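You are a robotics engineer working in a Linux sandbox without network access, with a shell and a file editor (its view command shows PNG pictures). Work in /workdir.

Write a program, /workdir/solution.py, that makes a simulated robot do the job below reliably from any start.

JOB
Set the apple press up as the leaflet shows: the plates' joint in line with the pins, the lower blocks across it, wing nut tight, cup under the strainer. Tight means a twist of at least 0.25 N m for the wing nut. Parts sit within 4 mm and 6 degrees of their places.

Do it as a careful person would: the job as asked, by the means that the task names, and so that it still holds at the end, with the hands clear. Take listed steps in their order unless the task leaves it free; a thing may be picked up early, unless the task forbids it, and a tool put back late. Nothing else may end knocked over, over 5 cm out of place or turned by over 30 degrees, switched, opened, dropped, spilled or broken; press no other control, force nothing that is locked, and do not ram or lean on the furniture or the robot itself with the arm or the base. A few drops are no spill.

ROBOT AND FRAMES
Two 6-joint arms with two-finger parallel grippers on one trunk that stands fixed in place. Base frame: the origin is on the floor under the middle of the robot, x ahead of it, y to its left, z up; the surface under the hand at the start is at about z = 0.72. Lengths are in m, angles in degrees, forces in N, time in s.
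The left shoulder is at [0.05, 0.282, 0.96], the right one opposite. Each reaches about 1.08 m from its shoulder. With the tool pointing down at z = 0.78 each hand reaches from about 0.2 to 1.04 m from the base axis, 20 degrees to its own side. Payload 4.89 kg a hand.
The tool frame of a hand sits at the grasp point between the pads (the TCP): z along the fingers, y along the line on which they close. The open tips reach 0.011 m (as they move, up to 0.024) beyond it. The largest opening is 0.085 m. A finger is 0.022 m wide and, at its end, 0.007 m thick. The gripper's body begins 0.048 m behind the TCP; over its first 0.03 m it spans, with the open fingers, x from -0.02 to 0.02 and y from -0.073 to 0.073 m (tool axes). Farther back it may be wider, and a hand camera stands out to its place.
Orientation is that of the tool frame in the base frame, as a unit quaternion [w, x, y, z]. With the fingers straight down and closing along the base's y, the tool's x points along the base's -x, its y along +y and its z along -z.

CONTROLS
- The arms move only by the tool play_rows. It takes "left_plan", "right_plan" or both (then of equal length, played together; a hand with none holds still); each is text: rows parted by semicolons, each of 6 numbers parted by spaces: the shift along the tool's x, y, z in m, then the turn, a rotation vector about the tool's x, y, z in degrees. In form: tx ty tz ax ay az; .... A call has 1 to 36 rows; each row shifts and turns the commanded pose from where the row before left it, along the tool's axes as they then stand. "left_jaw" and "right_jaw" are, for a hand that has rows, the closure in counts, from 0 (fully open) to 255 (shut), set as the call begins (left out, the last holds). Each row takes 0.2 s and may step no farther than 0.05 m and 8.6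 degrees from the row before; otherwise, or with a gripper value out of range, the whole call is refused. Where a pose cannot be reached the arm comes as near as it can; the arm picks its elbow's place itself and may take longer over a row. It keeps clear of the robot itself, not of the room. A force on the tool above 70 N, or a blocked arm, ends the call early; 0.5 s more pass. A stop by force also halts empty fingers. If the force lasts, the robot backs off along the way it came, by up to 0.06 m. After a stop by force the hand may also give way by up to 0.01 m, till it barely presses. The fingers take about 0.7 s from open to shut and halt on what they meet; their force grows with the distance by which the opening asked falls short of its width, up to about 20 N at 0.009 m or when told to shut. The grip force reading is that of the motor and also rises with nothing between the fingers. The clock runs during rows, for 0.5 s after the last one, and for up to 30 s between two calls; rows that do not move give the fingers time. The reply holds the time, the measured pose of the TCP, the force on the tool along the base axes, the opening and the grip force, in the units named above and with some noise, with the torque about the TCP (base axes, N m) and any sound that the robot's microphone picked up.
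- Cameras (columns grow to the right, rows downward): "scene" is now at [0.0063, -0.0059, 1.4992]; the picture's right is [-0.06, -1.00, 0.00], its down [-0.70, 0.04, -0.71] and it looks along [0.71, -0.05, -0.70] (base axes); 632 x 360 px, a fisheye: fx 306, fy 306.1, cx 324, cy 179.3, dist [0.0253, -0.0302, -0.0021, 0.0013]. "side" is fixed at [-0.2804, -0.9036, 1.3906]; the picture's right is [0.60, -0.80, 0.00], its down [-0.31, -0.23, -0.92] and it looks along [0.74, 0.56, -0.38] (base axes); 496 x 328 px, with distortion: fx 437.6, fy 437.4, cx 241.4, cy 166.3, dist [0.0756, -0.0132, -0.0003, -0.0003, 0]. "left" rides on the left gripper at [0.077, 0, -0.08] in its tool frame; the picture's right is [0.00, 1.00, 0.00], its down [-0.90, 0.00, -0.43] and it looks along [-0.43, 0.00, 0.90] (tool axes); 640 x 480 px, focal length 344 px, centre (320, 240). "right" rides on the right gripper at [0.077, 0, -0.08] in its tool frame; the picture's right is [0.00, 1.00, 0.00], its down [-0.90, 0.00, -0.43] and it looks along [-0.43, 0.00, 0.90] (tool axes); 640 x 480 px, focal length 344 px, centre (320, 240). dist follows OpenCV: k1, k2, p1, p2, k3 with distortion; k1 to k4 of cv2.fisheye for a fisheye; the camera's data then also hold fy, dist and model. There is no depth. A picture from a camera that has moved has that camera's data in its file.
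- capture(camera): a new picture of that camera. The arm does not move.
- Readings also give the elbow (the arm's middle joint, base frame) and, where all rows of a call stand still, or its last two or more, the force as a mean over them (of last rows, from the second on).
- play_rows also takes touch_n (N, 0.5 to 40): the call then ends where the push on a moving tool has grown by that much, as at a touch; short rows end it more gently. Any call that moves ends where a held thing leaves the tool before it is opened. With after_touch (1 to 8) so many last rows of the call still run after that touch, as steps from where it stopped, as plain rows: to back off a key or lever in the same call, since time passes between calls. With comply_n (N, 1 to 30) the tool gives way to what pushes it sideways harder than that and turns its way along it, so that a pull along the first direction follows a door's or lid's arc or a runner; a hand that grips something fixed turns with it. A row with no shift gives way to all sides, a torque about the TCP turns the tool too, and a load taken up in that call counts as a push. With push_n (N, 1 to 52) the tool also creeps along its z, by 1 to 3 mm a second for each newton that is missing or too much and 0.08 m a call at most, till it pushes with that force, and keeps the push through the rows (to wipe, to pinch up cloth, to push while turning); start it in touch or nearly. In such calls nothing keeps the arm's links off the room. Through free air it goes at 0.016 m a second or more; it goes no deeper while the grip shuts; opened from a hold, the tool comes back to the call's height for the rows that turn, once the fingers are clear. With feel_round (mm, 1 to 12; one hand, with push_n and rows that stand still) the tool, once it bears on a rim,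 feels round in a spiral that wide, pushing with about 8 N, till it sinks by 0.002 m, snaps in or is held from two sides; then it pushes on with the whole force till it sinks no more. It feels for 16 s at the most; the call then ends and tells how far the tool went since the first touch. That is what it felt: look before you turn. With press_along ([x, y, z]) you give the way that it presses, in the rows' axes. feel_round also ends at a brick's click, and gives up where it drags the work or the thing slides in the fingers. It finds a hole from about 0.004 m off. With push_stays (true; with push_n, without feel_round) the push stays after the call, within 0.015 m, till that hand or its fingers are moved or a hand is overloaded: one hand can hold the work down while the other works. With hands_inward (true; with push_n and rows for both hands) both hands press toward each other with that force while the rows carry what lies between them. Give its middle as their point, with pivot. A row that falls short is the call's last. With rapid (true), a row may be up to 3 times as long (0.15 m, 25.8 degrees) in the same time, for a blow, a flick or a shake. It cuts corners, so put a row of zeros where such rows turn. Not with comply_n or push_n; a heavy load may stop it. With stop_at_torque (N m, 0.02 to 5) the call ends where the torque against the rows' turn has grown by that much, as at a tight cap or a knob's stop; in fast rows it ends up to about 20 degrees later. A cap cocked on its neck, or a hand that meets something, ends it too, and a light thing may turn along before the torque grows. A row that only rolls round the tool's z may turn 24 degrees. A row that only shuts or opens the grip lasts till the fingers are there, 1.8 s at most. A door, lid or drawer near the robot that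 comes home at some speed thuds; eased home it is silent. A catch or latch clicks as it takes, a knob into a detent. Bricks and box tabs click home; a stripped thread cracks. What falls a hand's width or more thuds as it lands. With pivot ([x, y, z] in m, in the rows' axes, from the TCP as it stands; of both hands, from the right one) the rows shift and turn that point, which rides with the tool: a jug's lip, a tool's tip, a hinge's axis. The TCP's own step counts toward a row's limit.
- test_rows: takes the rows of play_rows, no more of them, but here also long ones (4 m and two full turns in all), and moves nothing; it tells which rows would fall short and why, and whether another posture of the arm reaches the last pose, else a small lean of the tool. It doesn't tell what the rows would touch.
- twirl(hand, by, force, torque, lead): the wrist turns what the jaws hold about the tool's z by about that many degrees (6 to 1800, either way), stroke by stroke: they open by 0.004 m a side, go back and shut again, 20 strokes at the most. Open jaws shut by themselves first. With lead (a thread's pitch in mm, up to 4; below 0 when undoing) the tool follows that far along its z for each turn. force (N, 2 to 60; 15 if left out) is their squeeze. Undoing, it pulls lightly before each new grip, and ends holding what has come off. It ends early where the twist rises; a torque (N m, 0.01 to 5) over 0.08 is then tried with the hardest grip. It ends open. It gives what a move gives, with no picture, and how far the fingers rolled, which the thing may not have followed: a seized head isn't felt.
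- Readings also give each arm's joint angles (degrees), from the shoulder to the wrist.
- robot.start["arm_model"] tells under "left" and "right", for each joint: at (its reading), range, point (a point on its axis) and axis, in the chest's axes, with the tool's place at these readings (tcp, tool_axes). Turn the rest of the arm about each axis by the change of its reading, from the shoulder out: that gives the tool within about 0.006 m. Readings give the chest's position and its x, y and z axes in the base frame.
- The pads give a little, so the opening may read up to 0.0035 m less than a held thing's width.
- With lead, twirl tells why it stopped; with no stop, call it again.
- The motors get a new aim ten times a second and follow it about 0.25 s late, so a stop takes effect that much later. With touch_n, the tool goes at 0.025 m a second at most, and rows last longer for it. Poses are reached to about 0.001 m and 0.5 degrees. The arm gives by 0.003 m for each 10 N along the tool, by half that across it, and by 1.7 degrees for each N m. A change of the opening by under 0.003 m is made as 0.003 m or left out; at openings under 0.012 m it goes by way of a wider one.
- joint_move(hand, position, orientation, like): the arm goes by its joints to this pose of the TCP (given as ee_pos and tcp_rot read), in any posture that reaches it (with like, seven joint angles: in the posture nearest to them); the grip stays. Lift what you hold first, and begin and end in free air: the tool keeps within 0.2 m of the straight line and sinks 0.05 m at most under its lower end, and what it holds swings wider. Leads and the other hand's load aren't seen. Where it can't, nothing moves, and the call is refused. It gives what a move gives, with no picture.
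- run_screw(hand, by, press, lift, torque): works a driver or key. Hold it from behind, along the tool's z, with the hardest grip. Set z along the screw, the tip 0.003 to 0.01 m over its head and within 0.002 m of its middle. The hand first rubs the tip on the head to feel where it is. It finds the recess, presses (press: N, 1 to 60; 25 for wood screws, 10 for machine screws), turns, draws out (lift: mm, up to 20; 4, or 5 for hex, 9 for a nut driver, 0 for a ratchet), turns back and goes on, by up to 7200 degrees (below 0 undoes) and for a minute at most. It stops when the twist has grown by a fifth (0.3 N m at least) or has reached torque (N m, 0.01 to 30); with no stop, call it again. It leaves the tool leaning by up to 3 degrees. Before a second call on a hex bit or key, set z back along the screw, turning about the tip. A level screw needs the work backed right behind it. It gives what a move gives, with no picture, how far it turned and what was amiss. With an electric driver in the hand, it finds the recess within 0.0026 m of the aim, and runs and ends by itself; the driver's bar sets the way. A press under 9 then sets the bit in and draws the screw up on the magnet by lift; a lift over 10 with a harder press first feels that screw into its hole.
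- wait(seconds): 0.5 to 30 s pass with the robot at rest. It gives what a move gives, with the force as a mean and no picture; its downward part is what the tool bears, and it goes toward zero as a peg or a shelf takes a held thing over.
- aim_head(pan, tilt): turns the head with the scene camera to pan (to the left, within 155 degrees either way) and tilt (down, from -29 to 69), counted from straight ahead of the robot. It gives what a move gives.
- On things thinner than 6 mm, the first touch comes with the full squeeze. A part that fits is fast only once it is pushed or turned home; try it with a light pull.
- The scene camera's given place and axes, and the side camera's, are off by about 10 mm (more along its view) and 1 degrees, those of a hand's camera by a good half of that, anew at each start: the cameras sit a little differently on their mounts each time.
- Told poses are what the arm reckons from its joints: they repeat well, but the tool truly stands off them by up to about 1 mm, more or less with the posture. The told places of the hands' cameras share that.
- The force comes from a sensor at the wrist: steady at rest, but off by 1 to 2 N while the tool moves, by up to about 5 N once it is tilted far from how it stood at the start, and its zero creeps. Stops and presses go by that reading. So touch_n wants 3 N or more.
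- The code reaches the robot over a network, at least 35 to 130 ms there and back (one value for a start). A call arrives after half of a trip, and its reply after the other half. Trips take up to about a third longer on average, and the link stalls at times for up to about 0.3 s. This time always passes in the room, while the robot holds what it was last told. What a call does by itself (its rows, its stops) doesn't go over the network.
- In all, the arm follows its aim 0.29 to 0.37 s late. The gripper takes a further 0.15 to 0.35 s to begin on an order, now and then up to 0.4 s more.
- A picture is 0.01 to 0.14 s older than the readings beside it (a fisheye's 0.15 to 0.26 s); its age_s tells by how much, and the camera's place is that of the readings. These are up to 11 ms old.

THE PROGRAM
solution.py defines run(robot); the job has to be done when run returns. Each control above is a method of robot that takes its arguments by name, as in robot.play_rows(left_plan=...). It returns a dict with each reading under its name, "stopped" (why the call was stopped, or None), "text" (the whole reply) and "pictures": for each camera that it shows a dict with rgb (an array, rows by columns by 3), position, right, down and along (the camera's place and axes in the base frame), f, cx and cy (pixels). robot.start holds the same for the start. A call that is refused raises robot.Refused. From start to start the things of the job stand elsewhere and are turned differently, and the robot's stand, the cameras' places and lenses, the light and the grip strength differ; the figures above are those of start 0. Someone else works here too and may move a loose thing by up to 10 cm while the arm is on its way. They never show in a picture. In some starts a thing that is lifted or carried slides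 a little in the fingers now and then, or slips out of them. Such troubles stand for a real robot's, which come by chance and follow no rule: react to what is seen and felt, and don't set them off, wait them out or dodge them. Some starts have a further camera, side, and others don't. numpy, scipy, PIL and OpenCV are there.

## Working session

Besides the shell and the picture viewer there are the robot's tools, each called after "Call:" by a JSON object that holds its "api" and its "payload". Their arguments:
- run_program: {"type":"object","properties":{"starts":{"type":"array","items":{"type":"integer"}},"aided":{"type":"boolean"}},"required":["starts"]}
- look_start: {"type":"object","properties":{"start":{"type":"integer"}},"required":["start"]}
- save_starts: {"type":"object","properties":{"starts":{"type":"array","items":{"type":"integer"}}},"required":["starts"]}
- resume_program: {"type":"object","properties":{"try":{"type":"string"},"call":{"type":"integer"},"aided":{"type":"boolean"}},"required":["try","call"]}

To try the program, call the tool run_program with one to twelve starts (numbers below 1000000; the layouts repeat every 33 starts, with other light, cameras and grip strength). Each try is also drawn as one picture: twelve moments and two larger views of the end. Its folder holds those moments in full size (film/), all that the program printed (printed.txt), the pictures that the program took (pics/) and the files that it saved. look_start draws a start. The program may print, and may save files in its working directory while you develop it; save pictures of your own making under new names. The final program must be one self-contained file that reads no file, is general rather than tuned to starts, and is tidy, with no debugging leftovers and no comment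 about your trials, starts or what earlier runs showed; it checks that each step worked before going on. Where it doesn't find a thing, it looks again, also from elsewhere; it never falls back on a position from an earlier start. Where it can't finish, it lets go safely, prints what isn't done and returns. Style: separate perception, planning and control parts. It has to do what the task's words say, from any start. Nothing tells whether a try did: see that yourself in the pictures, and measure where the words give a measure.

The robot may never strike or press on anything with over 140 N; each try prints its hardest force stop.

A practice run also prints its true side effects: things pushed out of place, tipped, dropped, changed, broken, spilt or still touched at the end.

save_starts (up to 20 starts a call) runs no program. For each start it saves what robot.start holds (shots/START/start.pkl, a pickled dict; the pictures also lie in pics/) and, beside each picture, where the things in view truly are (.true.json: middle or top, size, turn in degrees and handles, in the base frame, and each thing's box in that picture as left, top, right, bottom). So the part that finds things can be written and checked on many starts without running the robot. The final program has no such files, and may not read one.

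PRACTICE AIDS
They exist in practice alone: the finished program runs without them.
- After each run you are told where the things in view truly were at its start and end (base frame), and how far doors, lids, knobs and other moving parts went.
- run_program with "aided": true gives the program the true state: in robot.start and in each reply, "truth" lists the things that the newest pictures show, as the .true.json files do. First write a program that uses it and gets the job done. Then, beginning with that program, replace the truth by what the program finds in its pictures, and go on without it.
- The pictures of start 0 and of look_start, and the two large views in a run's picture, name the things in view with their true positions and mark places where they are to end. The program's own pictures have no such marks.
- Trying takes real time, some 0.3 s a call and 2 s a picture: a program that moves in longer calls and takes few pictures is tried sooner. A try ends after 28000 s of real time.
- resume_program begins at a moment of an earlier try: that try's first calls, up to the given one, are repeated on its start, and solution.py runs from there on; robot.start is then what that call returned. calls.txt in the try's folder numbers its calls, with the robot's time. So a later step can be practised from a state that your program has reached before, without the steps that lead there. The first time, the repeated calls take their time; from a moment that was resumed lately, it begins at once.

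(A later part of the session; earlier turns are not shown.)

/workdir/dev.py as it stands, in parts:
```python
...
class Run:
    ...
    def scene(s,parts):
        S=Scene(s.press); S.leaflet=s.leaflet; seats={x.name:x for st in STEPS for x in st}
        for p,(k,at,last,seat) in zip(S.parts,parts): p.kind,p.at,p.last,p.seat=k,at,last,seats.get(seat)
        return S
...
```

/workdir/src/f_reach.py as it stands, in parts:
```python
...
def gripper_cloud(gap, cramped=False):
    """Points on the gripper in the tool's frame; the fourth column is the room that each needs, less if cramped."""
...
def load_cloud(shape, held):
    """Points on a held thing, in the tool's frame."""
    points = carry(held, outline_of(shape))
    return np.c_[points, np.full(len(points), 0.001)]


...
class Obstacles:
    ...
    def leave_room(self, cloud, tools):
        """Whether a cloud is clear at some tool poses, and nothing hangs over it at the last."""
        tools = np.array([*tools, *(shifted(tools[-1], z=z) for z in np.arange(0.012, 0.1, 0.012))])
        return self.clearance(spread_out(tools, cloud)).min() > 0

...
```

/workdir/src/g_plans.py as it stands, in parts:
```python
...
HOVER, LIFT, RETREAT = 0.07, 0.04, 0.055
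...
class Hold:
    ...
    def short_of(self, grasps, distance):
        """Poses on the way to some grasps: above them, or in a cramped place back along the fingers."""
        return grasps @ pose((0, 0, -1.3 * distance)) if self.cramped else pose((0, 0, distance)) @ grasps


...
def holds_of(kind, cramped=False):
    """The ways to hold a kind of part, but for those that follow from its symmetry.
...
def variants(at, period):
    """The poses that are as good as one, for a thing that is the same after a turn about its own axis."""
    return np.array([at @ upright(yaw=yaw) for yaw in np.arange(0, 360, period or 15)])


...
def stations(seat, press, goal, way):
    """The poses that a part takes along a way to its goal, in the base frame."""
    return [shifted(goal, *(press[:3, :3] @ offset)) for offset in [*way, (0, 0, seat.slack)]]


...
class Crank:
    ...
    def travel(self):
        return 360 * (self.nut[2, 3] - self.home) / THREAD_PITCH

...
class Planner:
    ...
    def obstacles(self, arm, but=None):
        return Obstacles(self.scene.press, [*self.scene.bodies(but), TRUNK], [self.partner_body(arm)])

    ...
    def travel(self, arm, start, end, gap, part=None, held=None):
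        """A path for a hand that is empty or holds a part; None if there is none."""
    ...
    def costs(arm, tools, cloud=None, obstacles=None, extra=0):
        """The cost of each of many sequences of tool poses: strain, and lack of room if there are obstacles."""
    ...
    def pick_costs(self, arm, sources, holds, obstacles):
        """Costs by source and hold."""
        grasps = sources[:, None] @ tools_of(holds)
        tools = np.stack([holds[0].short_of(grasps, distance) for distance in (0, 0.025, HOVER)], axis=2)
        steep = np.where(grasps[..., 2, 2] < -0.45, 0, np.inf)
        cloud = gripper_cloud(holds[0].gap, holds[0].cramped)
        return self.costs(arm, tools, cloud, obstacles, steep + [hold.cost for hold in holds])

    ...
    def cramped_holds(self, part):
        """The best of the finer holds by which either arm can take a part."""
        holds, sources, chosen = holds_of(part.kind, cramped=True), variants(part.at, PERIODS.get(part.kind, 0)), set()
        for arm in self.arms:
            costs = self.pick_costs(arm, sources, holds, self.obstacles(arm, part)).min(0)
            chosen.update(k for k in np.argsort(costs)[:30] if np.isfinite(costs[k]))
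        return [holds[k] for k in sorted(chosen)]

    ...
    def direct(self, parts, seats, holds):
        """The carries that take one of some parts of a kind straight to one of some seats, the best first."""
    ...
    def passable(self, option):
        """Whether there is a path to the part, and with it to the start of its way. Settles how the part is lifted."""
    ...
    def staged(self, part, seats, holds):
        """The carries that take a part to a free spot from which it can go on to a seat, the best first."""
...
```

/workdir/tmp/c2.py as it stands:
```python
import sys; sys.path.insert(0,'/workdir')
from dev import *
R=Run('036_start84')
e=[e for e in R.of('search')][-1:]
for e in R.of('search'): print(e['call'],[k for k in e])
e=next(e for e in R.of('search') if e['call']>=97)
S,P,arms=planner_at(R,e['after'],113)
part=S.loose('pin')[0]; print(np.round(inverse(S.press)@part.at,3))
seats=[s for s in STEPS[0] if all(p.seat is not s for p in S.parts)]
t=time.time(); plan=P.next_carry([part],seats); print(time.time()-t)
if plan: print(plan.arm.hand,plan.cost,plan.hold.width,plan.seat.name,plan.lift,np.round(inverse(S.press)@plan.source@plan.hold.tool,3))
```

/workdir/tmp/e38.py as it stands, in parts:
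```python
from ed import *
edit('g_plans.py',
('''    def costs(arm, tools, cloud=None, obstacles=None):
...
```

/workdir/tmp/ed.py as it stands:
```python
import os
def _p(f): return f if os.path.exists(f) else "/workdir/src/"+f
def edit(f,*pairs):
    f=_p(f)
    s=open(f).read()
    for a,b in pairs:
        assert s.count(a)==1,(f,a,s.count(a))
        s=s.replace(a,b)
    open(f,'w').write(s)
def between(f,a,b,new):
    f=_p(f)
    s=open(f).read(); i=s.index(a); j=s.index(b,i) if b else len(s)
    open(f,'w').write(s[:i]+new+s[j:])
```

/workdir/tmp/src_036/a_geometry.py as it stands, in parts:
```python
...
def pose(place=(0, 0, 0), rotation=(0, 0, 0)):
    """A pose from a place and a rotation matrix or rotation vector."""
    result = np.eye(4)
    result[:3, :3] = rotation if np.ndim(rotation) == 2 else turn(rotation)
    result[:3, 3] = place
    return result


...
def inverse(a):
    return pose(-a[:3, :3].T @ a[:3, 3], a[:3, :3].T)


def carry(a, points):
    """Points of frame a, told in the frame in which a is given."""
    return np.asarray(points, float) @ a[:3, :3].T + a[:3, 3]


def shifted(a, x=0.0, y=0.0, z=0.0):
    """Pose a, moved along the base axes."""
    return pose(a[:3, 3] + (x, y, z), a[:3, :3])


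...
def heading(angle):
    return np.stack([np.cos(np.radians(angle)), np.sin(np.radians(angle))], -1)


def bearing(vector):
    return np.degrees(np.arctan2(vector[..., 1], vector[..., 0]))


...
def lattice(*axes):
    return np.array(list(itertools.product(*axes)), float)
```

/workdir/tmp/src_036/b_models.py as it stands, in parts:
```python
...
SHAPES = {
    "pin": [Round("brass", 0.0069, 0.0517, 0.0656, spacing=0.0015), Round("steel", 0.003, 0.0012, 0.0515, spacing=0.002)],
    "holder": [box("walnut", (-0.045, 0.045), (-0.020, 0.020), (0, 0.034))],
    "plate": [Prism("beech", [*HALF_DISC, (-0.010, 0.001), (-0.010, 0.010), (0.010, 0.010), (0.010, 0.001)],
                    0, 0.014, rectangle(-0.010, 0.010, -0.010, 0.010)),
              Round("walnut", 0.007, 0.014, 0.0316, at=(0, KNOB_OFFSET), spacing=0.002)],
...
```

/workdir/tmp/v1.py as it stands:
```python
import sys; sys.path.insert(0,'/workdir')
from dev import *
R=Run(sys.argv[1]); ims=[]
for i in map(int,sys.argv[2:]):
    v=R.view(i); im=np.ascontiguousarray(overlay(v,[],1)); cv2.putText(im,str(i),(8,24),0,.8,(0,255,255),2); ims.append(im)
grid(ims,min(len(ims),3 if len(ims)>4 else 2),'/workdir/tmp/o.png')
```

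```bash
cd /workdir; cat src/b_models.py; python tmp/v1.py 036_start84 99 101 103 105 107 109 2>&1 | tail -3; ls runs/036_start84*
```

```text
# =============================================================================
# Models of the things, each in its own frame with z = 0 at its foot
# =============================================================================

PAINTS = {  # colours as shares of the table's; None where they cannot be foretold
    "table": (1.0, 1.0, 1.0), "red": (0.67, 0.22, 0.2), "iron": (0.17, 0.17, 0.18),
    "oak": (0.67, 0.49, 0.33), "stave": (0.67, 0.49, 0.33), "beech": (0.78, 0.61, 0.39), "walnut": (0.42, 0.3, 0.22),
    "green": (0.42, 0.58, 0.46), "pulp": (0.72, 0.54, 0.26),
    "ink": (0.3, 0.22, 0.15), "pad": (0.55, 0.56, 0.62), "rubber": (0.2, 0.2, 0.2),
    "brass": None, "steel": None, "mesh": None, "enamel": None, "paper": None, "print": None, "unknown": None,
}

LUG_OFFSET, RING_OFFSET, SCREW_TOP, THREAD_PITCH = 0.086, 0.143, 0.2485, 0.002
BOARD = [box("stave", (-0.110, 0.200), (-0.105, 0.105), (0, 0.010), 0.006),
         Round("ink", 0.0328, 0.010, 0.0105, 0.0312, (RING_OFFSET, 0), 0.005)]
FRAME = [
    *[Round("red", 0.009, 0.010, 0.087, at=0.096 * heading(a), spacing=0) for a in (60, 180, 300)],
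    Round("red", 0.104, 0.0885, 0.1015, 0.100, spacing=0.006),
    Round("red", 0.101, 0.0865, 0.0905, spacing=0),
    box("red", (0.100, 0.120), (-0.013, 0.013), (0.0765, 0.0985), 0),
    Round("red", 0.024, 0.0755, 0.0805, 0.018, (RING_OFFSET, 0)),
    Round("stave", 0.0754, 0.0905, 0.1645, 0.067, spacing=0, roomy=True),
    Round("iron", 0.077, 0.1445, 0.1565, 0.0754, spacing=0.006, roomy=True),
    Round("iron", 0.077, 0.1055, 0.1175, 0.0754, spacing=0.006),
    Round("pulp", 0.067, 0.0905, 0.145, spacing=0),
    Round("steel", 0.0078, 0.145, 0.2435, spacing=0.004),
    Round("steel", 0.005, 0.2435, SCREW_TOP, spacing=0),
    *[Round("iron", 0.0073, z, z + 0.012, 0.004, (s * LUG_OFFSET, 0), 0.002, roomy=True)
      for s in (1, -1) for z in (0.1055, 0.1445)],
]
PRESS = BOARD + FRAME  # on the screw's axis, x toward the ring

STAND = [Prism("paper", [(-0.097, 0), (0.097, 0), (0.06, 0.268), (0.057, 0.268)], -0.216, 0.216, spacing=0)]
DRAWINGS = [box("print", (x0 / 1000, x1 / 1000), (y0 / 1000, y1 / 1000), (0, 0.002), 0) for x0, x1, y0, y1 in (
    (-195, -115, 200, 255), (-85, -20, 200, 240), (15, 80, 200, 245), (120, 190, 190, 240),
    (-185, -120, 100, 150), (-85, -20, 100, 145), (20, 85, 100, 130), (125, 185, 100, 145),
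    (-203, -125, 10, 70), (-100, -35, 15, 65), (20, 85, 20, 75), (108, 200, 15, 77))]


def leaflet_bodies(at):
    """The leaflet on its stand: x along its lower edge, y away from the reader."""
    return [(STAND, at @ pose(rotation=np.array([[0, 0, 1.0], [1, 0, 0], [0, 1, 0]]))),
            (DRAWINGS, at @ pose((0, -0.097, 0), (60, 0, 0)))]


KNOB_OFFSET = 0.038
HALF_DISC = [0.064 * heading(a) for a in np.linspace(0.9, 179.1, 25)]
SHAPES = {
    "pin": [Round("brass", 0.0069, 0.0517, 0.0656, spacing=0.0015), Round("steel", 0.003, 0.0012, 0.0515, spacing=0.002)],
    "holder": [box("walnut", (-0.045, 0.045), (-0.020, 0.020), (0, 0.034))],
    "plate": [Prism("beech", [*HALF_DISC, (-0.010, 0.001), (-0.010, 0.010), (0.010, 0.010), (0.010, 0.001)],
                    0, 0.014, rectangle(-0.010, 0.010, -0.010, 0.010)),
              Round("walnut", 0.007, 0.014, 0.0316, at=(0, KNOB_OFFSET), spacing=0.002)],
    "block": [box("oak", (-0.0447, 0.0447), (-0.0107, 0.0107), (0, 0.0217))],
    "disc": [Round("iron", 0.045, 0, 0.006, 0.009), Round("iron", 0.019, 0.006, 0.018, 0.009, spacing=0.002)],
    "washer": [Round("brass", 0.017, 0, 0.0089, 0.0088, spacing=0.0015)],
    "nut": [Round("red", 0.016, 0, 0.024, 0.0075, spacing=0.002),
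            box("red", (0.015, 0.0395), (-0.004, 0.004), (0.0085, 0.029), 0.002),
            box("red", (-0.0395, -0.015), (-0.004, 0.004), (0.0085, 0.029), 0.002)],
    "strainer": [Round("mesh", 0.0165, 0.02, 0.0208, spacing=0.002), Round("steel", 0.0215, 0.0122, 0.021, 0.0165),
                 Round("mesh", 0.0135, 0, 0.02, spacing=0.004)],
    "cup": [Round("green", 0.0273, 0.0474, 0.0483, 0.0256, spacing=0.002),
            *[Round("enamel", 0.0245 + 0.07 * z, z, z + 0.009, 0.0232 + 0.07 * z, seamless=True)
              for z in np.arange(0.0024, 0.04, 0.009)],
            Round("enamel", 0.024, 0.0005, 0.0009)],
}
COUNTS = {"holder": 1, "plate": 2, "block": 4, "disc": 1, "nut": 1, "cup": 1, "washer": 1, "pin": 2, "strainer": 1}
PERIODS = {"holder": 180, "plate": 360, "block": 180, "nut": 180}  # the turn after which a thing looks the same


@dataclass(eq=False)
class Rest:
    """A way in which a thing rests on a level surface."""
    at: np.ndarray
    period: float  # the turn after which it looks the same; 0 for any
    paint: str  # what tells it from above

    @classmethod
    def tipped(cls, kind, rotation, period=360, paint=None):
        """The rest of a thing that is so turned, with its middle over the origin."""
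        shape, at = SHAPES[kind], pose(rotation=rotation)
        x, y, _ = carry(at, middle_of(shape))
        return cls(shifted(at, -x, -y, -carry(at, corners_of(shape))[:, 2].min()), period, paint or shape[0].paint)


UPRIGHT = {kind: Rest(upright(z=0.004 if kind == "pin" else 0), PERIODS.get(kind, 0), shape[0].paint)
           for kind, shape in SHAPES.items()}
OVERTURNED = {  # how else a thing may rest after a fall
    "pin": [Rest.tipped("pin", (0, 85, 0))],
    "block": [Rest.tipped("block", (0, 90, 0), 90)],
    "nut": [*(Rest.tipped("nut", turn((90, 0, 0)) @ turn((0, 0, roll))) for roll in (18, -18)),
            Rest.tipped("nut", (152, 0, 0)), Rest.tipped("nut", (180, 0, 0), 180)],
    "strainer": [Rest.tipped("strainer", (0, 57, 0)), Rest.tipped("strainer", (0, 180, 0), 0)],
    "cup": [Rest.tipped("cup", (0, 85.5, 0), paint="enamel"), Rest.tipped("cup", (0, 180, 0), 0, "enamel")],
}

WIDEST = 0.085  # the largest opening of a hand


def tip_reach(gap):
    """How far the finger tips stand out beyond the TCP at an opening."""
    return float(np.sqrt(0.05715 ** 2 - (gap / 2 - 0.0051) ** 2) - 0.0322)


PAD_FACE = [(-0.011, -0.0375), (0.011, -0.0375), (0.011, -0.003), (0.009, 0), (-0.009, 0), (-0.011, -0.003)]
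PAD = [Prism("rubber", PAD_FACE, 0, 0.0015, spacing=0.002), Prism("pad", PAD_FACE, 0.0015, 0.007, spacing=0.002)]
FINGER_BACK = [box("unknown", (-0.008, 0.008), (-0.040, -0.004), (0.007, 0.017), 0),
               box("unknown", (-0.016, 0.016), (-0.070, -0.036), (0.003, 0.022), 0),
               box("unknown", (-0.022, 0.022), (-0.110, -0.046), (0.018, 0.060), 0),
               box("unknown", (-0.022, 0.022), (-0.110, -0.060), (-0.012, 0.018), 0)]


def finger_poses(tool, gap):
    """The frames of both fingers: at the tip, y along the finger, z outward from the pad's face."""
    return [tool @ pose((0, s * (gap / 2 + 0.0003), tip_reach(gap)), np.array([[-s, 0, 0], [0, 0, s], [0, 1, 0]], float))
            for s in (1, -1)]


def finger_bodies(tool, gap):
    return [(shape, at) for at in finger_poses(tool, gap) for shape in (PAD, FINGER_BACK)]


    n,a,r=s.log[i]; h=a['camera']; last=next(x[2] for x in s.log[i::-1] if x[0]!='capture' and 'refused' not in x[2])
                      ~^^^^^^^^^^
KeyError: 'camera'
calls.txt
debug.txt
events.pkl
film
film.png
log.pkl
pics
printed.txt
solution.py
```

```bash
cd /workdir; python - <<'E'
from dev import *
R=Run('036_start84')
print([(i,a['camera']) for i,(n,a,r) in enumerate(R.log) if n=='capture' and 90<i<150])
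E
sed -n 1,30p runs/036_start84/debug.txt | cut -c1-200
```

```text
[(102, 'left'), (105, 'left'), (110, 'left'), (113, 'left'), (116, 'left'), (119, 'left'), (122, 'left'), (125, 'left'), (128, 'left'), (131, 'left'), (134, 'left'), (137, 'left'), (140, 'left'), (145, 'left'), (148, 'left')]
[27] calibrated 6 0.81 [-0.55  5.03  7.78  0.57 -0.29  0.49  2.97  1.59  0.3   0.02]
[53] calibrated 6 0.76 [-0.16  2.96  1.5  -0.98  0.38  0.29  1.22 -0.79  0.47  0.03]
[53] missing []
[53] plan left the pin opposite the spout 1.3 lean 10  [-324. -185.    4.] [ 0. -0. 90.]
[65]    held 1 False 0.84 [ 1.  -0.3 -0.4] [-0.3 -0.7 -0. ]
[68]    anchor [ 0.5  1.  -0.4] [ 0.1 -0.   0. ]
[69]    held 2 False 0.86 [ 1.  -0.5  0.1] [-0.4 -1.  -0. ]
[76]    lower the pin opposite the spout True [-0.1  0.1  0.9]
[80]    sits 0.88 [-0.8 -0.2 -0.5] [-0.2 -0.  -0. ] miss 0.15
[80] plan right the pin by the spout 1.97 lean 20  [-337. -140.    4.] [  0.  -0. 135.]
[94] let go 0.0 [-163. -111.  145.] [-166.   45.   29.]
[97] Trying again: the part has slipped out of the fingers.
[110]    anchor [ 0.8 -0.3 -0.4] [ 0.  -0.1 -0.1]
[113]    anchor [0.3 0.9 0.4] [0.2 0.  0. ]
[113]    examine [-116.  -46.   12.] [-10.  85.  11.] [110, 113] [-116.  -48.   14.] [-10.  85.  11.]
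[113] search pin True [102, 105, 110, 113] [-116.  -48.   14.] [-10.  85.  11.]
[113] Dragging pin [-116.  -48.   14.] [-10.  85.  11.]
[113] Trying again: there is no way to take the pin.
[122]    anchor [ 0.8 -0.2 -0.4] [ 0.  -0.1 -0.1]
[125]    anchor [0.4 0.9 0.3] [ 0.3 -0.   0.1]
[125]    examine [-114.  -47.   12.] [-10.  85.  11.] [122, 125] [-116.  -48.   14.] [-10.  85.  11.]
[125] search pin True [116, 119, 122, 125] [-116.  -48.   14.] [-10.  85.  11.]
[125] Dragging pin [-116.  -48.   14.] [-10.  85.  11.]
[125] Trying again: there is no way to take the pin.
[134]    anchor [ 0.9 -0.2 -0.5] [ 0.  -0.1 -0.1]
[137]    anchor [0.5 1.1 0.5] [0.2 0.  0. ]
[137]    examine [-111.  -47.   11.] [-11.  83.  14.] [134, 137] [-116.  -48.   14.] [-10.  85.  11.]
[137] search pin True [128, 131, 134, 137] [-116.  -48.   14.] [-10.  85.  11.]
[137] Dragging pin [-116.  -48.   14.] [-10.  85.  11.]
[137] Trying again: there is no way to take the pin.
```

```bash
cd /workdir; python tmp/v1.py 036_start84 110 113 2>&1 | tail -3
```

```text
(no output)
```

View /workdir/tmp/o.png

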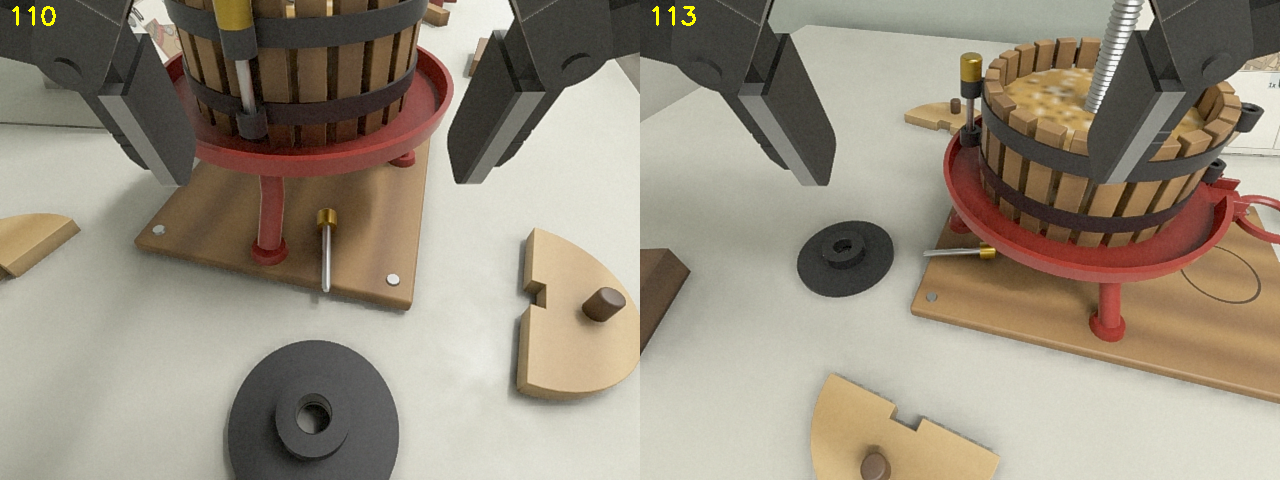

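```bash
cd /workdir; export OMP_NUM_THREADS=1 OPENBLAS_NUM_THREADS=1; cat >> tmp/c2.py <<'E'
H=P.cramped_holds(part); print(len(H),[ (h.width,round(h.cost,1),h.contact[2]) for h in H][:10])
src=variants(part.at,0)
for arm in arms:
    c=P.pick_costs(arm,src,holds_of('pin',True),P.obstacles(arm,part)); c0=P.pick_costs(arm,src,holds_of('pin',True),None)
    print(arm.hand,np.isfinite(c).sum(),np.isfinite(c0).sum(),c.min())
if H:
    d=P.direct([part],seats,H); s=P.staged(part,seats,H); print(len(d),len(s),[P.passable(o) for o in s[:25]])
print(np.round(carry(inverse(S.press),[a.kinematics.base for a in arms]),3))
E
python tmp/c2.py | tail -8
```

```text
 [ 0.     0.     0.     1.   ]]
4.569700479507446
30 [(0.0065, 2.8, np.float64(0.034)), (0.0065, 3.4, np.float64(0.034)), (0.0065, 3.1, np.float64(0.034)), (0.0065, 4.0, np.float64(0.034)), (0.0065, 3.8, np.float64(0.034)), (0.0065, 4.0, np.float64(0.034)), (0.0065, 2.5, np.float64(0.018)), (0.0065, 2.9, np.float64(0.018)), (0.0065, 2.6, np.float64(0.018)), (0.0065, 3.3, np.float64(0.018))]
left 37 1535 3.582137409216437
right 0 1811 inf
0 60 [False, False, False, False, False, False, False, False, False, False, False, False, False, False, False, False, False, False, False, False, False, False, False, False, False]
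[[-0.475 -0.777  0.24 ]
 [ 0.365 -0.777  0.24 ]]
```

```bash
cd /workdir; export OMP_NUM_THREADS=1 OPENBLAS_NUM_THREADS=1; cat >> tmp/c2.py <<'E'
for option in s[:60:6]:
    arm, part, hold = option.arm, option.part, option.hold
    grasp, held = option.source @ hold.tool, inverse(hold.tool)
    entry = stations(option.seat, S.press, option.goal, option.way)[0] @ hold.tool
    hover, hand, obstacles = hold.short_of(grasp, HOVER), gripper_cloud(hold.gap, True), P.obstacles(arm, part)
    loaded = np.vstack([hand, load_cloud(SHAPES[part.kind], held)])
    slants = [[grasp @ pose((0, 0, -back)) for back in np.arange(0.02, far, 0.02)] for far in (0.07, 0.11, 0.15)]
    print(hold.contact[2],np.round((inverse(S.press)@grasp)[:3,2],2),np.round((inverse(S.press)@grasp)[:3,0],2),obstacles.leave_room(hand, [hover]),P.travel(arm, arm.aim, hover, hold.gap) is not None,[(obstacles.leave_room(loaded, way),P.travel(arm, way[-1], entry, hold.width, part, held) is not None) for way in [[shifted(grasp, z=LIFT)], *slants]])
E
python tmp/c2.py | tail -10
```

```text
0.018 [ 0.4   0.1  -0.91] [-0.89 -0.22 -0.41] True True [(np.False_, True), (np.False_, True), (np.False_, True), (np.False_, True)]
0.018 [ 0.4   0.1  -0.91] [-0.89 -0.22 -0.41] True True [(np.False_, True), (np.False_, True), (np.False_, True), (np.False_, True)]
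0.018 [ 0.27  0.07 -0.96] [-0.93 -0.23 -0.28] True True [(np.False_, True), (np.False_, True), (np.False_, True), (np.False_, True)]
0.018 [ 0.4   0.1  -0.91] [-0.89 -0.22 -0.41] True True [(np.False_, True), (np.False_, True), (np.False_, True), (np.False_, True)]
0.018 [ 0.4   0.1  -0.91] [-0.89 -0.22 -0.41] True True [(np.False_, True), (np.False_, True), (np.False_, True), (np.False_, True)]
0.018 [ 0.4   0.1  -0.91] [-0.89 -0.22 -0.41] True True [(np.False_, True), (np.False_, True), (np.False_, True), (np.False_, True)]
0.018 [ 0.4   0.1  -0.91] [-0.89 -0.22 -0.41] True True [(np.False_, True), (np.False_, True), (np.False_, True), (np.False_, True)]
0.018 [ 0.4   0.1  -0.91] [-0.89 -0.22 -0.41] True True [(np.False_, True), (np.False_, True), (np.False_, True), (np.False_, True)]
0.018 [ 0.4   0.1  -0.91] [-0.89 -0.22 -0.41] True True [(np.False_, True), (np.False_, True), (np.False_, True), (np.False_, True)]
0.018 [ 0.27  0.07 -0.96] [-0.93 -0.23 -0.28] True True [(np.False_, True), (np.False_, True), (np.False_, True), (np.False_, True)]
```

```bash
cd /workdir/tmp; export OMP_NUM_THREADS=1 OPENBLAS_NUM_THREADS=1; cat > e41.py <<'E'
from ed import *
edit('g_plans.py',
('''        slants = [[grasp @ pose((0, 0, -back)) for back in np.arange(0.02, far, 0.02)] for far in (0.07, 0.11, 0.15)]
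        for way in [[shifted(grasp, z=LIFT)], *slants]:
            if obstacles.leave_room(loaded, way) and self.travel(arm, way[-1], entry, hold.width, part, held) is not None:
                option.lift = (way[-1] - grasp)[:3, 3]
                return True
        return False
''','''        outward = bearing((grasp - self.scene.press)[:2, 3])
        for out, aside in [(0, 0), *lattice((0.035, 0.07, 0.11), (0, 30, -30))]:
            option.lift = np.array([*(out * heading(outward + aside)), LIFT])
            way = [shifted(grasp, *(share * option.lift)) for share in (np.linspace(0.2, 1, 7) if out else [1])]
            if obstacles.leave_room(loaded, way) and np.isfinite(self.costs(arm, np.array([way]))[0]):
                return self.travel(arm, way[-1], entry, hold.width, part, held) is not None
        return False
'''))
E
python e41.py; cd ..; python tmp/c2.py | sed -n 16,21p;  timeout 560 python tmp/cover.py pin 60 0.06 0.17 v | grep -v "direct\|staged .*w"
```

```text
1.419619083404541
left 7.309804439123222 0.0065 the pin on a free spot [-0.0278362  0.0642273  0.04     ] [[-0.887 -0.24   0.395 -0.104]
 [-0.219  0.971  0.098 -0.045]
 [-0.407 -0.    -0.913  0.041]
 [ 0.     0.     0.     1.   ]]
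30 [(0.0065, 2.8, np.float64(0.034)), (0.0065, 3.4, np.float64(0.034)), (0.0065, 3.1, np.float64(0.034)), (0.0065, 4.0, np.float64(0.034)), (0.0065, 3.8, np.float64(0.034)), (0.0065, 4.0, np.float64(0.034)), (0.0065, 2.5, np.float64(0.018)), (0.0065, 2.9, np.float64(0.018)), (0.0065, 2.6, np.float64(0.018)), (0.0065, 3.3, np.float64(0.018))]
59 r61 a-10 lean85 none  12s
52 r61 a-162 lean85 none  11s
53 r62 a-101 lean85 none  11s
11 r66 a53 lean85 none  9s
18 r75 a-11 lean85 none  16s
3 r76 a85 lean85 none  12s
21 r77 a-133 lean85 none  13s
44 r82 a93 lean85 none  10s
6 r82 a19 lean85 none  14s
32 r87 a-154 lean85 none  9s
25 r88 a0 lean85 none  14s
30 r98 a154 lean85 none  12s
12 r100 a-19 lean85 none  13s
13 r101 a28 lean85 none  16s
20 r103 a166 lean85 none  7s
58 r107 a-43 lean85 drag  14s
57 r110 a142 lean85 drag  11s
1 r129 a-18 lean85 drag  17s
27 r146 a113 lean85 none  3s
17 r158 a58 lean85 drag  6s
14 r159 a-129 lean85 drag  3s
10 r167 a75 lean85 none  5s
```

```bash
cd /workdir; cat build.py recorder.py; sed -n 92,100p runs/036_start84/calls.txt | cut -c1-200
```

```text
"""python build.py [final] : concatenates src into solution.py, with the recorder unless final"""
import glob,sys
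src='\n\n'.join(open(f).read().rstrip('\n')+'\n' for f in sorted(glob.glob('/workdir/src/*.py')))
if 'final' not in sys.argv: src+='\n\n'+open('/workdir/recorder.py').read()+''.join(f'\n_{a}' for a in sys.argv[1:])+'\n'
open('/workdir/solution.py','w').write(src)
compile(src,'solution.py','exec'); print(len(src.splitlines()),'lines')
# ---- development recorder ----
import pickle as _pickle, time as _time, traceback as _tb, builtins as _bi, random as _random
_LIMIT, _AGAIN, _DROPS, _SKEW, _UNTIL, _TIP, _ONLY, _SPIN = 1500, 12, 0, 0, None, 0, None, 0
class _Recorder:
    def __init__(s, robot):
        s.robot, s.start, s.Refused, s.log, s.truth = robot, robot.start, robot.Refused, [], None
        s.keep('start', {}, robot.start)
    def keep(s, name, args, reply):
        r = dict(reply)
        r['pictures'] = {c: {**p, 'rgb': cv2.imencode('.png', p['rgb'], [cv2.IMWRITE_PNG_COMPRESSION, 1])[1]} for c, p in (reply.get('pictures') or {}).items()}
        s.log.append((name, args, r))
    def __getattr__(s, name):
        def call(**args):
            if len(s.log) > _LIMIT: raise _Abort('dev abort')
            try:
                reply = getattr(s.robot, name)(**args)
            except s.Refused as e:
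                s.log.append((name, args, {'refused': str(e)})); raise
            s.keep(name, args, reply)
            return reply
        return call
class _Abort(BaseException): pass
_run = run
def run(robot):
    rec = _Recorder(robot); t0 = _time.time(); again = []; events = []; out = open('debug.txt', 'w'); G = globals(); state = {}
    def note(*a): _bi.print(f'[{len(rec.log)-1}]', *a, file=out, flush=True)
    def say(*a):
        note(*a); _bi.print(f'[{len(rec.log)-1}]', *a)
        if str(a[0]).startswith('Giving'): note(_tb.format_exc())
        if str(a[0]).startswith('Trying'):
            again.append(1)
            if len(again) >= _AGAIN + 2 * _DROPS + 6 * _TIP: raise _Abort('dev abort')
    G['print'] = say
    def parts(scene): return [(p.kind, p.at, p.last, p.seat and p.seat.name) for p in scene.parts]
    def wrap(owner, name, before, after=None):
        old = owner[name] if isinstance(owner, dict) else getattr(owner, name)
        def new(*a, **k):
            e = dict(what=name, call=len(rec.log) - 1, parts=parts(state['scene']) if 'scene' in state else None, **before(*a, **k)); events.append(e)
            r = old(*a, **k)
            e['end'], e['after'] = len(rec.log) - 1, parts(state['scene']) if 'scene' in state else None
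            if isinstance(r, (np.ndarray, bool, np.bool_)): e['result'] = r
            if isinstance(r, Sighting): e['result'], e['support'], e['colour'] = r.at, r.support, r.colour
            if after:
                try: after(e, r, *a, **k)
                except Exception as x: note('note failed', name, repr(x))
            return r
        owner.__setitem__(name, new) if isinstance(owner, dict) else setattr(owner, name, new)
    look = Arm.look
    def indexed(self):
        view = look(self); view.index = len(rec.log) - 1; return view
    Arm.look = indexed
    mm = lambda v: (np.asarray(v) * 1e3).round(1)
    def dev(a, b): d = inverse(a) @ b; return f'{mm(d[:3, 3])} {turn_of(d).round(1)}'
    def local(at): d = inverse(state['scene'].press) @ at; return f'{mm(d[:3, 3]).round()} {turn_of(d).round()}'
    wrap(Scout, 'take_stock', lambda self: state.update(scene=self.scene, arms=self.arms) or {}, lambda e, r, self: note('missing', [p.kind for p in self.scene.missing()]))
    wrap(G, 'calibrate_by_press', lambda views, press: {}, lambda e, r, views, press: note('calibrated', len(views), round(r[1].support, 2), r[1].values.round(2)))
    wrap(G, 'sight_held', lambda views, kind, held, contact, *a: dict(index=views[0].index, views=[v.index for v in views], kind=kind, held=held, contact=contact),
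         lambda e, r, views, kind, held, *a: note('   held', len(views), r.moved, round(r.support, 2), dev(views[0].tool @ held, r.at)))
    wrap(G, 'anchor', lambda view, *a: dict(index=view.index, before=view.camera), lambda e, r, *a: e.update(drift=r.lens.drift) or note('   anchor', dev(e['before'], r.camera)))
    wrap(Handler, 'take', lambda self, plan: note('plan', plan.arm.hand, plan.seat.name, round(plan.cost, 2), 'lean', round(180 - lean_of(plan.hold.tool)), 'cramped' * plan.hold.cramped, local(plan.source))
         or dict(kind=plan.part.kind, hand=plan.arm.hand, source=plan.source, tool=plan.hold.tool, seat=plan.seat.name))
    wrap(Handler, 'lower', lambda self, plan: dict(kind=plan.part.kind, goal=plan.goal, held=plan.held, seat=plan.seat.name),
         lambda e, r, self, plan: note('   lower', plan.seat.name, r, mm((plan.arm.tool - plan.route(self.scene.press)[-1])[:3, 3])))
    wrap(Handler, 'release', lambda self, plan: dict(kind=plan.part.kind, goal=plan.goal, held=plan.held, stroke=plan.seat.stroke, seat=plan.seat.name),
         lambda e, r, self, plan: e.update(result=plan.part.at) or note('   sits', state.pop('support', None), dev(plan.goal, plan.part.at), 'miss', round(plan.seat.miss(self.scene.press, plan.part.at), 2)))
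    for name in ('sight_resting', 'sight_threaded'):
        def keep(*a, _old=G[name], **k):
            r = _old(*a, **k); state['support'] = round(r.support, 2); return r
        G[name] = keep
    wrap(Handler, 'adjust', lambda self, plan: say('Adjusting', plan.seat.name, dev(plan.goal, plan.part.at)) or {})
    wrap(Handler, 'drag', lambda self, part: say('Dragging', part.kind, local(part.at)) or {})
    wrap(Handler, 'let_go', lambda self, arm: note('let go', round(arm.gap, 4), local(arm.tool)) or {})
    wrench = Handler.wrench
    def wrenched(crank, turned):
        r = wrench(crank, turned); note('wrench', round(turned), r, 'of', round(crank.travel)); return r
    Handler.wrench = staticmethod(wrenched)
    wrap(Scout, 'search', lambda self, part, *a: dict(kind=part.kind, fallen=part.fallen),
         lambda e, r, self, part, *a: note('search', part.kind, part.fallen, [v.index for v in r], None if part.at is None else local(part.at)))
    wrap(Scout, 'examine', lambda self, part: dict(kind=part.kind, found=part.at), lambda e, r, self, part: note('   examine', local(e['found']), [v.index for v in r], None if part.at is None else local(part.at)))
    wrap(Scene, 'detect', lambda self, views, area, doubted=(), guesses=(): dict(guesses=guesses, refuted=list(self.refuted), views=[v.index for v in views], area=(area.frame, area.size, area.cell), doubted=[self.parts.index(p) for p in doubted], fell=[p.fell_from for p in self.parts], fallen=[p.fallen for p in self.parts]))
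    rng = _random.Random(int(sum(robot.start['left_ee_pos']) * 1e6))
    take, advance, play = Handler.take, Job.advance, Arm.play
    def skewed(self, plan):
        take(self, plan); state['drop'] = None
        if rng.random() < _SKEW:
            values = (rng.uniform(-2, 2), 0, rng.uniform(-1, 3), 0, rng.uniform(-15, 15), 0)
            plan.held = plan.gripped = nudged(plan.held, values, carry(plan.held, plan.hold.contact)); note('SKEW', np.round(values, 1))
        if state.get('drops', 0) < _DROPS and rng.random() < 0.3: state['drop'] = rng.randint(1, 24)
        if lean_of(plan.source) < 20 and state.get(plan.part.kind, 0) < _TIP:
            state[plan.part.kind] = state.get(plan.part.kind, 0) + 1; state['tip'] = plan.part.kind
    def dropping(self, poses, gap=None, **options):
        if self.holding and state.get('tip'):
            kind, width, start = state.pop('tip'), self.holding, self.aim; up = shifted(start, z=0.09); out = bearing(start[:2, 3] - self.kinematics.base[:2])
            tilts = [pose(up[:3, 3], turn((*(a * heading(out - 90 + b)), 0)) @ up[:3, :3]) for a in {'strainer': (100, 90, 80, 70), 'pin': (20,)}.get(kind, (80, 70, 60)) for b in (0, 15, -15, 30, -30)]
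            good = [t for t in tilts if np.isfinite(self.kinematics.solve(t[None])[0][0])]
            if good:
                tilt = good[0]; low = max(carry(tilt, gripper_cloud(0.085)[:, :3])[:, 2].min(), 0); low = min(low, (self.kinematics.solve(tilt[None])[2][0, :, 2] - 0.066).min())
                tilt = shifted(tilt, z=max(0.72 + 0.06 - low, -0.03)); up = shifted(up, z=max(tilt[2, 3] - up[2, 3], 0))
                play(self, self.rows_through([up, tilt], 0.02)); self.holding = 0.0; say('TIP', kind, local(self.tool)); play(self, [self.aim] * 4, min(width + 0.025, 0.085))
                play(self, self.rows_through([at_height(start, tilt[2, 3] + 0.03)], 0.02), 0.0); self.holding = width
                return play(self, [self.aim] * 2, 0.0)
        if not self.holding or not state.get('drop') or options: return play(self, poses, gap, **options)
        if len(poses) < state['drop']:
            state['drop'] -= len(poses); return play(self, poses, gap)
        k, width, self.holding = state['drop'], self.holding, 0.0; state['drop'] = None; state['drops'] = state.get('drops', 0) + 1
        play(self, poses[:k]); say('DROP', local(self.tool)); play(self, [self.aim] * 3, min(width + 0.025, 0.085)); self.holding = width
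        return play(self, [self.aim] * 6, 0.0)
    leave = Handler.leave
    def spinning(self, plan):
        if _SPIN and plan.part.kind == 'disc' and plan.seat.final and not state.get('spun'):
            state['spun'] = True; arm = plan.arm; say('SPIN'); arm.feel([shifted(arm.aim, z=-0.008)], step=0.002); low = shifted(arm.aim, z=-0.002); c = self.scene.press[:3, 3]
            arm.play([low] + [nudged(low, (0, 0, 0, 0, 0, a), c) for a in np.linspace(0, rng.choice((1, -1)) * rng.uniform(8, 20), 6)])
        return leave(self, plan)
    Handler.leave = spinning
    astray = Scene.astray
    def noted(self, views, part):
        r = astray(self, views, part)
        if r: say('Astray', part.seat.name, [v.index for v in views])
        return r
    Scene.astray = noted
    if _ONLY: STEPS[:] = [step for step in STEPS if step[0].kind in _ONLY]; Handler.tighten = lambda self, nut: None
    def advancing(self):
        if _UNTIL and not any(self.empty(step) for step in STEPS[:_UNTIL]): raise _Abort
        advance(self)
    Handler.take, Job.advance, Arm.play = skewed, advancing, dropping
    try:
        _run(rec)
    except _Abort:
        _bi.print('ABORT')
    except Exception as e:
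        _bi.print(_tb.format_exc(), file=out); _bi.print('CRASH', repr(e))
    finally:
        _pickle.dump(rec.log, open('log.pkl', 'wb'))
        if 'scene' in state:
            _pickle.dump(dict(events=events, press=state['scene'].press, leaflet=state['scene'].leaflet,
                              lenses={a.hand: (a.lens.mount, a.lens.drift, a.lens.white) for a in state['arms']}), open('events.pkl', 'wb'))
        note('wall', round(_time.time() - t0), 'cpu', round(_time.process_time())); out.close()
92 244.3 s play_rows
93 245.6 s play_rows
94 248.8 s play_rows
95 249.8 s wait
96 251.4 s play_rows
97 252.9 s play_rows
98 262.0 s play_rows
99 264.0 s play_rows
100 270.4 s play_rows
```

```bash
cd /workdir; cat src/h_control.py src/i_scout.py
```

```text
# =============================================================================
# Control: the arms
# =============================================================================

BUMP = 15  # N, more than a hand bears in free air


class Mishap(Exception):
    """Something did not go as planned; the step may be tried again."""


class Slipped(Mishap):
    """The held part has left the fingers."""


class Hopeless(Exception):
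    """Trying again would not help."""


class Link:
    """The robot with its latest readings."""

    def __init__(self, robot):
        self.robot, self.reading = robot, robot.start
        self.arms = [Arm(self, hand) for hand in ("left", "right")]
        self.head = Lens()

    def call(self, name, **arguments):
        try:
            self.reading = getattr(self.robot, name)(**arguments)
        except self.robot.Refused as refusal:
            raise Mishap(f"{name} was refused: {refusal}") from refusal
        return self.reading["stopped"]

    def rest(self, seconds=0.5):
        self.call("wait", seconds=seconds)

    def picture(self, camera):
        return self.robot.capture(camera=camera)["pictures"][camera]

    def overview(self):
        return View(self.picture("scene"), self.head)


def row_between(a, b):
    step = inverse(a) @ b
    return " ".join(f"{value:.5f}" for value in (*step[:3, 3], *turn_of(step)))


class Arm:
    """One arm with its gripper and camera."""

    def __init__(self, link, hand):
        self.link, self.hand, self.lens = link, hand, Lens()
        self.kinematics = Kinematics(link.reading["arm_model"][hand], link.reading["chest position"])
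        self.aim = self.tool  # the commanded pose
        self.holding = 0.0  # the width of what is in the fingers

    @property
    def partner(self):
        return next(arm for arm in self.link.arms if arm is not self)

    def read(self, name):
        return np.array(self.link.reading[f"{self.hand}_{name}"])

    @property
    def reckoned(self):
        """The pose of the tool as this arm tells it."""
        return pose(self.read("ee_pos"), Rotation.from_quat(np.roll(self.read("tcp_rot"), -1)).as_matrix())

    @property
    def tool(self):
        return self.lens.drift @ self.reckoned

    @property
    def gap(self):
        return float(self.read("finger_gap"))

    def twist(self, centre):
        """The moment on the resting tool about an upright axis."""
        lever, force = self.tool[:2, 3] - centre, self.read("mean force")
        return float(lever[0] * force[1] - lever[1] * force[0] + self.read("wrist_torque")[2])

    def play(self, poses, gap=None, **options):
        """Plays one row to each pose. Returns whether a touch ended it."""
        if gap is not None:
            options[f"{self.hand}_jaw"] = int(np.clip(round((WIDEST - gap) / 0.000333), 0, 255))
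        for first in range(0, len(poses), 36):
            some = poses[first:first + 36]
            options[f"{self.hand}_plan"] = "; ".join(map(row_between, [self.aim, *some], some))
            stopped = self.link.call("play_rows", **options)
            self.aim = self.tool if stopped or "push_n" in options else some[-1]
            if self.holding and (self.gap < max(self.holding - 0.007, 0.0015) or "left the tool" in (stopped or "")):
                self.holding = 0.0
                raise Slipped("the part has slipped out of the fingers")
            if stopped and "touch_n" not in options and "push_n" not in options:
                raise Mishap(stopped)
            if stopped:
                return True
        return False

    def rows_through(self, poses, step):
        rows = []
        for a, b in zip([self.aim, *poses], poses):
            count = int(max(length(b[:3, 3] - a[:3, 3]) / step, length(turn_of(inverse(a) @ b)) / 8)) + 1
            rows += [blend(a, b, (k + 1) / count) for k in range(count)]
        return rows

    def move(self, poses, gap=None, step=0.04):
        """Moves through free air, and makes sure that it has arrived. It backs away from anything that it meets."""
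        rows = [self.aim, *self.rows_through(poses, step)]
        self.play(rows[1:], gap)
        for tolerance in (0.002, 0.004):
            off = inverse(self.tool) @ poses[-1]
            if length(off[:3, 3]) < tolerance and length(turn_of(off)) < 2:
                return
            if length(self.read("force")) > BUMP:
                self.play(rows[-2::-1][:3])
                raise Mishap(f"the {self.hand} hand has met something")
            self.correct(poses[-1])
        raise Mishap(f"the {self.hand} arm fell short")

    def correct(self, target):
        """Lets the arm settle, then takes out what it stands off a pose."""
        self.link.rest()
        self.aim = self.tool
        self.play(self.rows_through([target], 0.02))

    def feel(self, poses, force=5.0, step=0.004):
        """Moves slowly till the end or a touch. Returns whether it touched."""
        return self.play(self.rows_through(poses, step), touch_n=force)

    def set_gap(self, gap):
        self.holding, gap = 0.0, min(gap, WIDEST)
        for _ in range(3):
            self.play([self.aim] * 2, gap)
            if self.gap > gap - 0.002 and self.gap < gap + 0.003:
                return

    def grip(self, width):
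        """Shuts the jaws. Returns whether something of that width is in them."""
        for _ in range(3):
            with suppress(Mishap):
                self.play([self.aim] * 3, 0.0)
            if self.read("grip_force") > 10:
                break
        self.holding = width if abs(self.gap - width) < 0.004 else 0.0
        return bool(self.holding)

    def look(self):
        """A view from the resting hand. The camera is placed by the tool, to which it is calibrated."""
        self.link.rest()
        place = carry(self.reckoned, CAMERA_IN_TOOL[:3, 3])
        return View({**self.link.picture(self.hand), "position": place}, self.lens, self.gap)


# =============================================================================
# Control: moving about and looking
# =============================================================================

HEAD_POSES = [(0, 45), (35, 45), (-35, 45), (0, 30), (70, 45), (-70, 45)]
PRESS_MARKS = np.array([  # points that a view of the press should show
    (0, 0, 0.25), (LUG_OFFSET + 0.008, 0, 0.16), (-LUG_OFFSET - 0.008, 0, 0.16), (RING_OFFSET, 0, 0.085),
    (0, 0.07, 0.17), (0, -0.07, 0.17), (0.19, 0.1, 0.015), (0.19, -0.1, 0.015), (-0.1, -0.1, 0.015)])
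CATCHES = np.array([  # points of the press on which a falling part may come to rest
    *[(*(out * heading(angle)), z) for out, z in ((0.04, 0.165), (0.092, 0.105)) for angle in range(30, 360, 60)],
    *lattice((-0.09, 0, 0.12, 0.18), (-0.09, 0.09), [0.032]), (0.17, 0, 0.032)])


class Scout:
    """Moves the arms about the scene, one at a time, and keeps the scene up to date through their cameras."""

    def __init__(self, link):
        self.link, self.arms = link, link.arms
        self.scene = Scene(self.spot_press())
        self.planner = Planner(self.scene, self.arms)
        self.lookouts = {arm: Lookout(arm, self.planner) for arm in self.arms}

    def spot_press(self):
        score, press = find_press([View(self.link.reading["pictures"]["scene"], self.link.head)])
        for pan, tilt in HEAD_POSES:
            if score > PRESS_SCORE:
                break
            self.link.call("aim_head", pan=pan, tilt=tilt)
            self.link.rest()
            score, press = find_press([self.link.overview()])
        if score <= PRESS_SCORE:
            raise Mishap("the press was not found")
        return press

    def go(self, arm, target, gap=WIDEST):
        """Brings an empty hand to a pose, after sending the other one home."""
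        self.park(arm.partner)
        self.travel(arm, target, gap)

    def park(self, arm):
        if length(arm.aim[:3, 3] - self.planner.homes[arm][:3, 3]) > 0.01:
            self.travel(arm, self.planner.homes[arm], WIDEST)

    def travel(self, arm, target, gap):
        """Moves an empty hand straight to a pose, or else up and by way of its home."""
        path = self.planner.travel(arm, arm.aim, target, gap)
        if path is None:
            above, home = at_height(arm.aim, max(arm.aim[2, 3], TABLE_HEIGHT + 0.33)), self.planner.homes[arm]
            legs = [self.planner.travel(arm, start, end, gap) for start, end in ((above, home), (home, target))]
            if any(leg is None for leg in legs):
                raise Mishap(f"the {arm.hand} arm has no way there")
            if arm.feel([above], 8, 0.01):
                raise Mishap(f"the {arm.hand} hand cannot rise")
            path = legs[0] + legs[1]
        arm.move(path, gap)

    def survey(self, arm, points, wanted, limit):
        """Takes views until some points have been shown as well as wanted. Lessens wanted by what was seen."""
        views, enough = [], 0.04 * wanted.sum()
        while len(views) < limit and wanted.sum() > enough:
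            gain, tool, quality = self.lookouts[arm].best(points, wanted, self.scene.fixtures())
            if gain < 0.06:
                break
            self.lookouts[arm].used.append(tool)
            self.go(arm, tool)
            views.append(arm.look())
            wanted -= np.minimum(quality, wanted)
        return views

    def view_along(self, arm, direction, body, hiding, keenness=1):
        """A close view of a body, much along a direction, in a list; empty if the arm can get none."""
        path = self.planner.side_view(arm, body, direction, hiding, keenness)
        if path is None:
            return []
        arm.move(path, WIDEST)
        return [anchor(arm.look(), self.scene.press, [*hiding, body])]

    def second_view(self, arm, first, body, but=None):
        """A view of a body across the line of sight of a first one, in a list; empty if the arm can get none."""
        hiding = self.scene.bodies(but) + (first.fingers() if arm.partner.holding else [])
        return self.view_along(arm, first.tool[:3, 1], body, hiding)

    def table_points(self):
        """Points all over the free table top."""
        axes = [np.arange(low + 0.04, high, 0.04) for low, high in zip(WORK_LOW, WORK_HIGH)]
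        points = carry(self.scene.press, lattice(*axes, [0.015]))
        return points[np.min([distance_to(body, points) for body in self.scene.fixtures()], axis=0) > 0.02]

    def take_stock(self):
        """Looks over the table with both hands, calibrates their cameras, and finds the press and the parts."""
        scene, views = self.scene, []
        for arm in self.arms:
            self.park(arm)
        score, leaflet = find_leaflet([self.link.overview()], scene.press)
        scene.leaflet = leaflet if score > LEAFLET_SCORE else None
        points = self.table_points()
        distances = {arm: np.linalg.norm(points - arm.kinematics.base, axis=1) for arm in self.arms}
        for arm in sorted(self.arms, key=lambda arm: -apart(self.planner.homes[arm], scene.press)):
            own = self.survey(arm, points, 1.4 * (distances[arm] <= np.minimum(*distances.values())), 6)
            press = self.calibrate(arm, own)
            if views:
                arm.lens.drift = scene.press @ inverse(press)
                arm.aim = arm.lens.drift @ arm.aim
            else:
                scene.press = press
            views += own
        scene.leaflet = max((score, leaflet), find_leaflet(views, scene.press), key=lambda found: found[0])[1]
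        scene.detect(views, scene.whole_table())

    def calibrate(self, arm, views):
        """Adds views of the press to those of an arm until its camera is calibrated.

        Returns the pose of the press as that arm reckons it.
        """
        for _ in range(3):
            views += self.survey(arm, carry(self.scene.press, PRESS_MARKS), np.full(len(PRESS_MARKS), 9.0), 3)
            if not views:
                break
            arm.lens.white = np.median([table_colour(view.rgb) for view in views], axis=0)
            calibrate_by_pads(views[-1])
            _, press = find_press(views, self.scene.press)
            if showing := views_of(views, (FRAME, press), [], 6):
                press, fit = calibrate_by_press(showing, press)
                if fit.support > 0.4:
                    return press
        raise Mishap(f"the {arm.hand} camera could not be calibrated")

    def recheck(self, arm, part):
        """Looks at a part and its neighbours from where the hand is, and makes sure that the part has not been moved."""
        scene, views, before = self.scene, [arm.look()], part.at
        scene.detect(views, scene.table_around(before[:3, 3], 0.2), scene.in_view(views, before[:3, 3], 0.14))
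        if part.at is None and part.steady:
            part.at, part.steady = before, False
        if part.at is None or apart(part.at, before) > 0.006 or lean_of(inverse(before) @ part.at) > 20:
            scene.refuted.append((part.kind, before))
            if part.fallen and part.at is not None:
                part.lose()
            raise Mishap(f"the {part.kind} has been moved")

    def search(self, part, likely=()):
        """Looks for a missing part: round where it was last, and then ever farther away. Returns the views."""
        scene, views = self.scene, []
        if not part.searches:
            for lookout in self.lookouts.values():
                lookout.used.clear()
        part.searches += 1
        last = scene.press[:3, 3] if part.last is None else part.last
        origin = part.fell_from if part.fallen else last
        spots = np.vstack([self.table_points(), carry(scene.press, CATCHES)[:None if part.fallen else 0]])
        for centre, reach, limit in ((last, 0.21 if part.last is None else 0.13, 2), (origin, 0.3, 4), (origin, 2.0, 5)):
            points = spots[np.linalg.norm(spots[:, :2] - centre[:2], axis=1) < reach]
            wanted, new = np.full(len(points), 1.5), []
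            for arm in sorted(self.arms, key=lambda arm: length(arm.kinematics.base - centre)):
                if wanted.sum() > 0.3 * len(points):
                    new += self.survey(arm, points, wanted, limit)
            views += new
            if new:
                area = scene.table_around(centre, reach + 0.1) if reach < 1 else scene.whole_table()
                guesses = [*likely, *scene.seeds_aloft(views, part)] if part.fallen else []
                scene.detect(views, area, scene.in_view(views, centre, 0.2), [(part.kind, at) for at in guesses])
            if part.at is not None and part.fallen:
                views += self.examine(part)
            if part.at is not None:
                break
        return views

    def close_views(self, part):
        """Views of a part from two sides, as far as the nearer arm can get them."""
        arm = min(self.arms, key=lambda arm: length(arm.kinematics.base - part.at[:3, 3]))
        self.park(arm.partner)
        out, hiding = bearing(part.at[:2, 3] - arm.kinematics.base[:2]), self.scene.bodies(part)
        return [view for angle in (out - 50, out + 50)
                for view in self.view_along(arm, unit(np.r_[heading(angle), -1.3]), part.body, hiding, 8)]

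    def examine(self, part):
        """Looks closely how a fallen part lies, and whether it is there at all. Returns the views."""
        scene, at, views = self.scene, part.at, self.close_views(part)
        if len(views) == 2:
            part.lose()
            guesses = [(part.kind, guess) for guess in (at, *scene.seeds_aloft(views, part)) if apart(guess, at) < 0.1]
            scene.detect(views, scene.table_around(at[:3, 3], 0.12), guesses=guesses)
        if part.at is None:
            scene.refuted.append((part.kind, at))
        return views

    def check_stack(self, views):
        """Gives up the seats of blocks that some views, and then closer ones, show to have been knocked aside."""
        for block in self.scene.top_blocks():
            if self.scene.astray(views, block) and self.scene.astray(self.close_views(block), block):
                block.lose(block.at[:3, 3])
```

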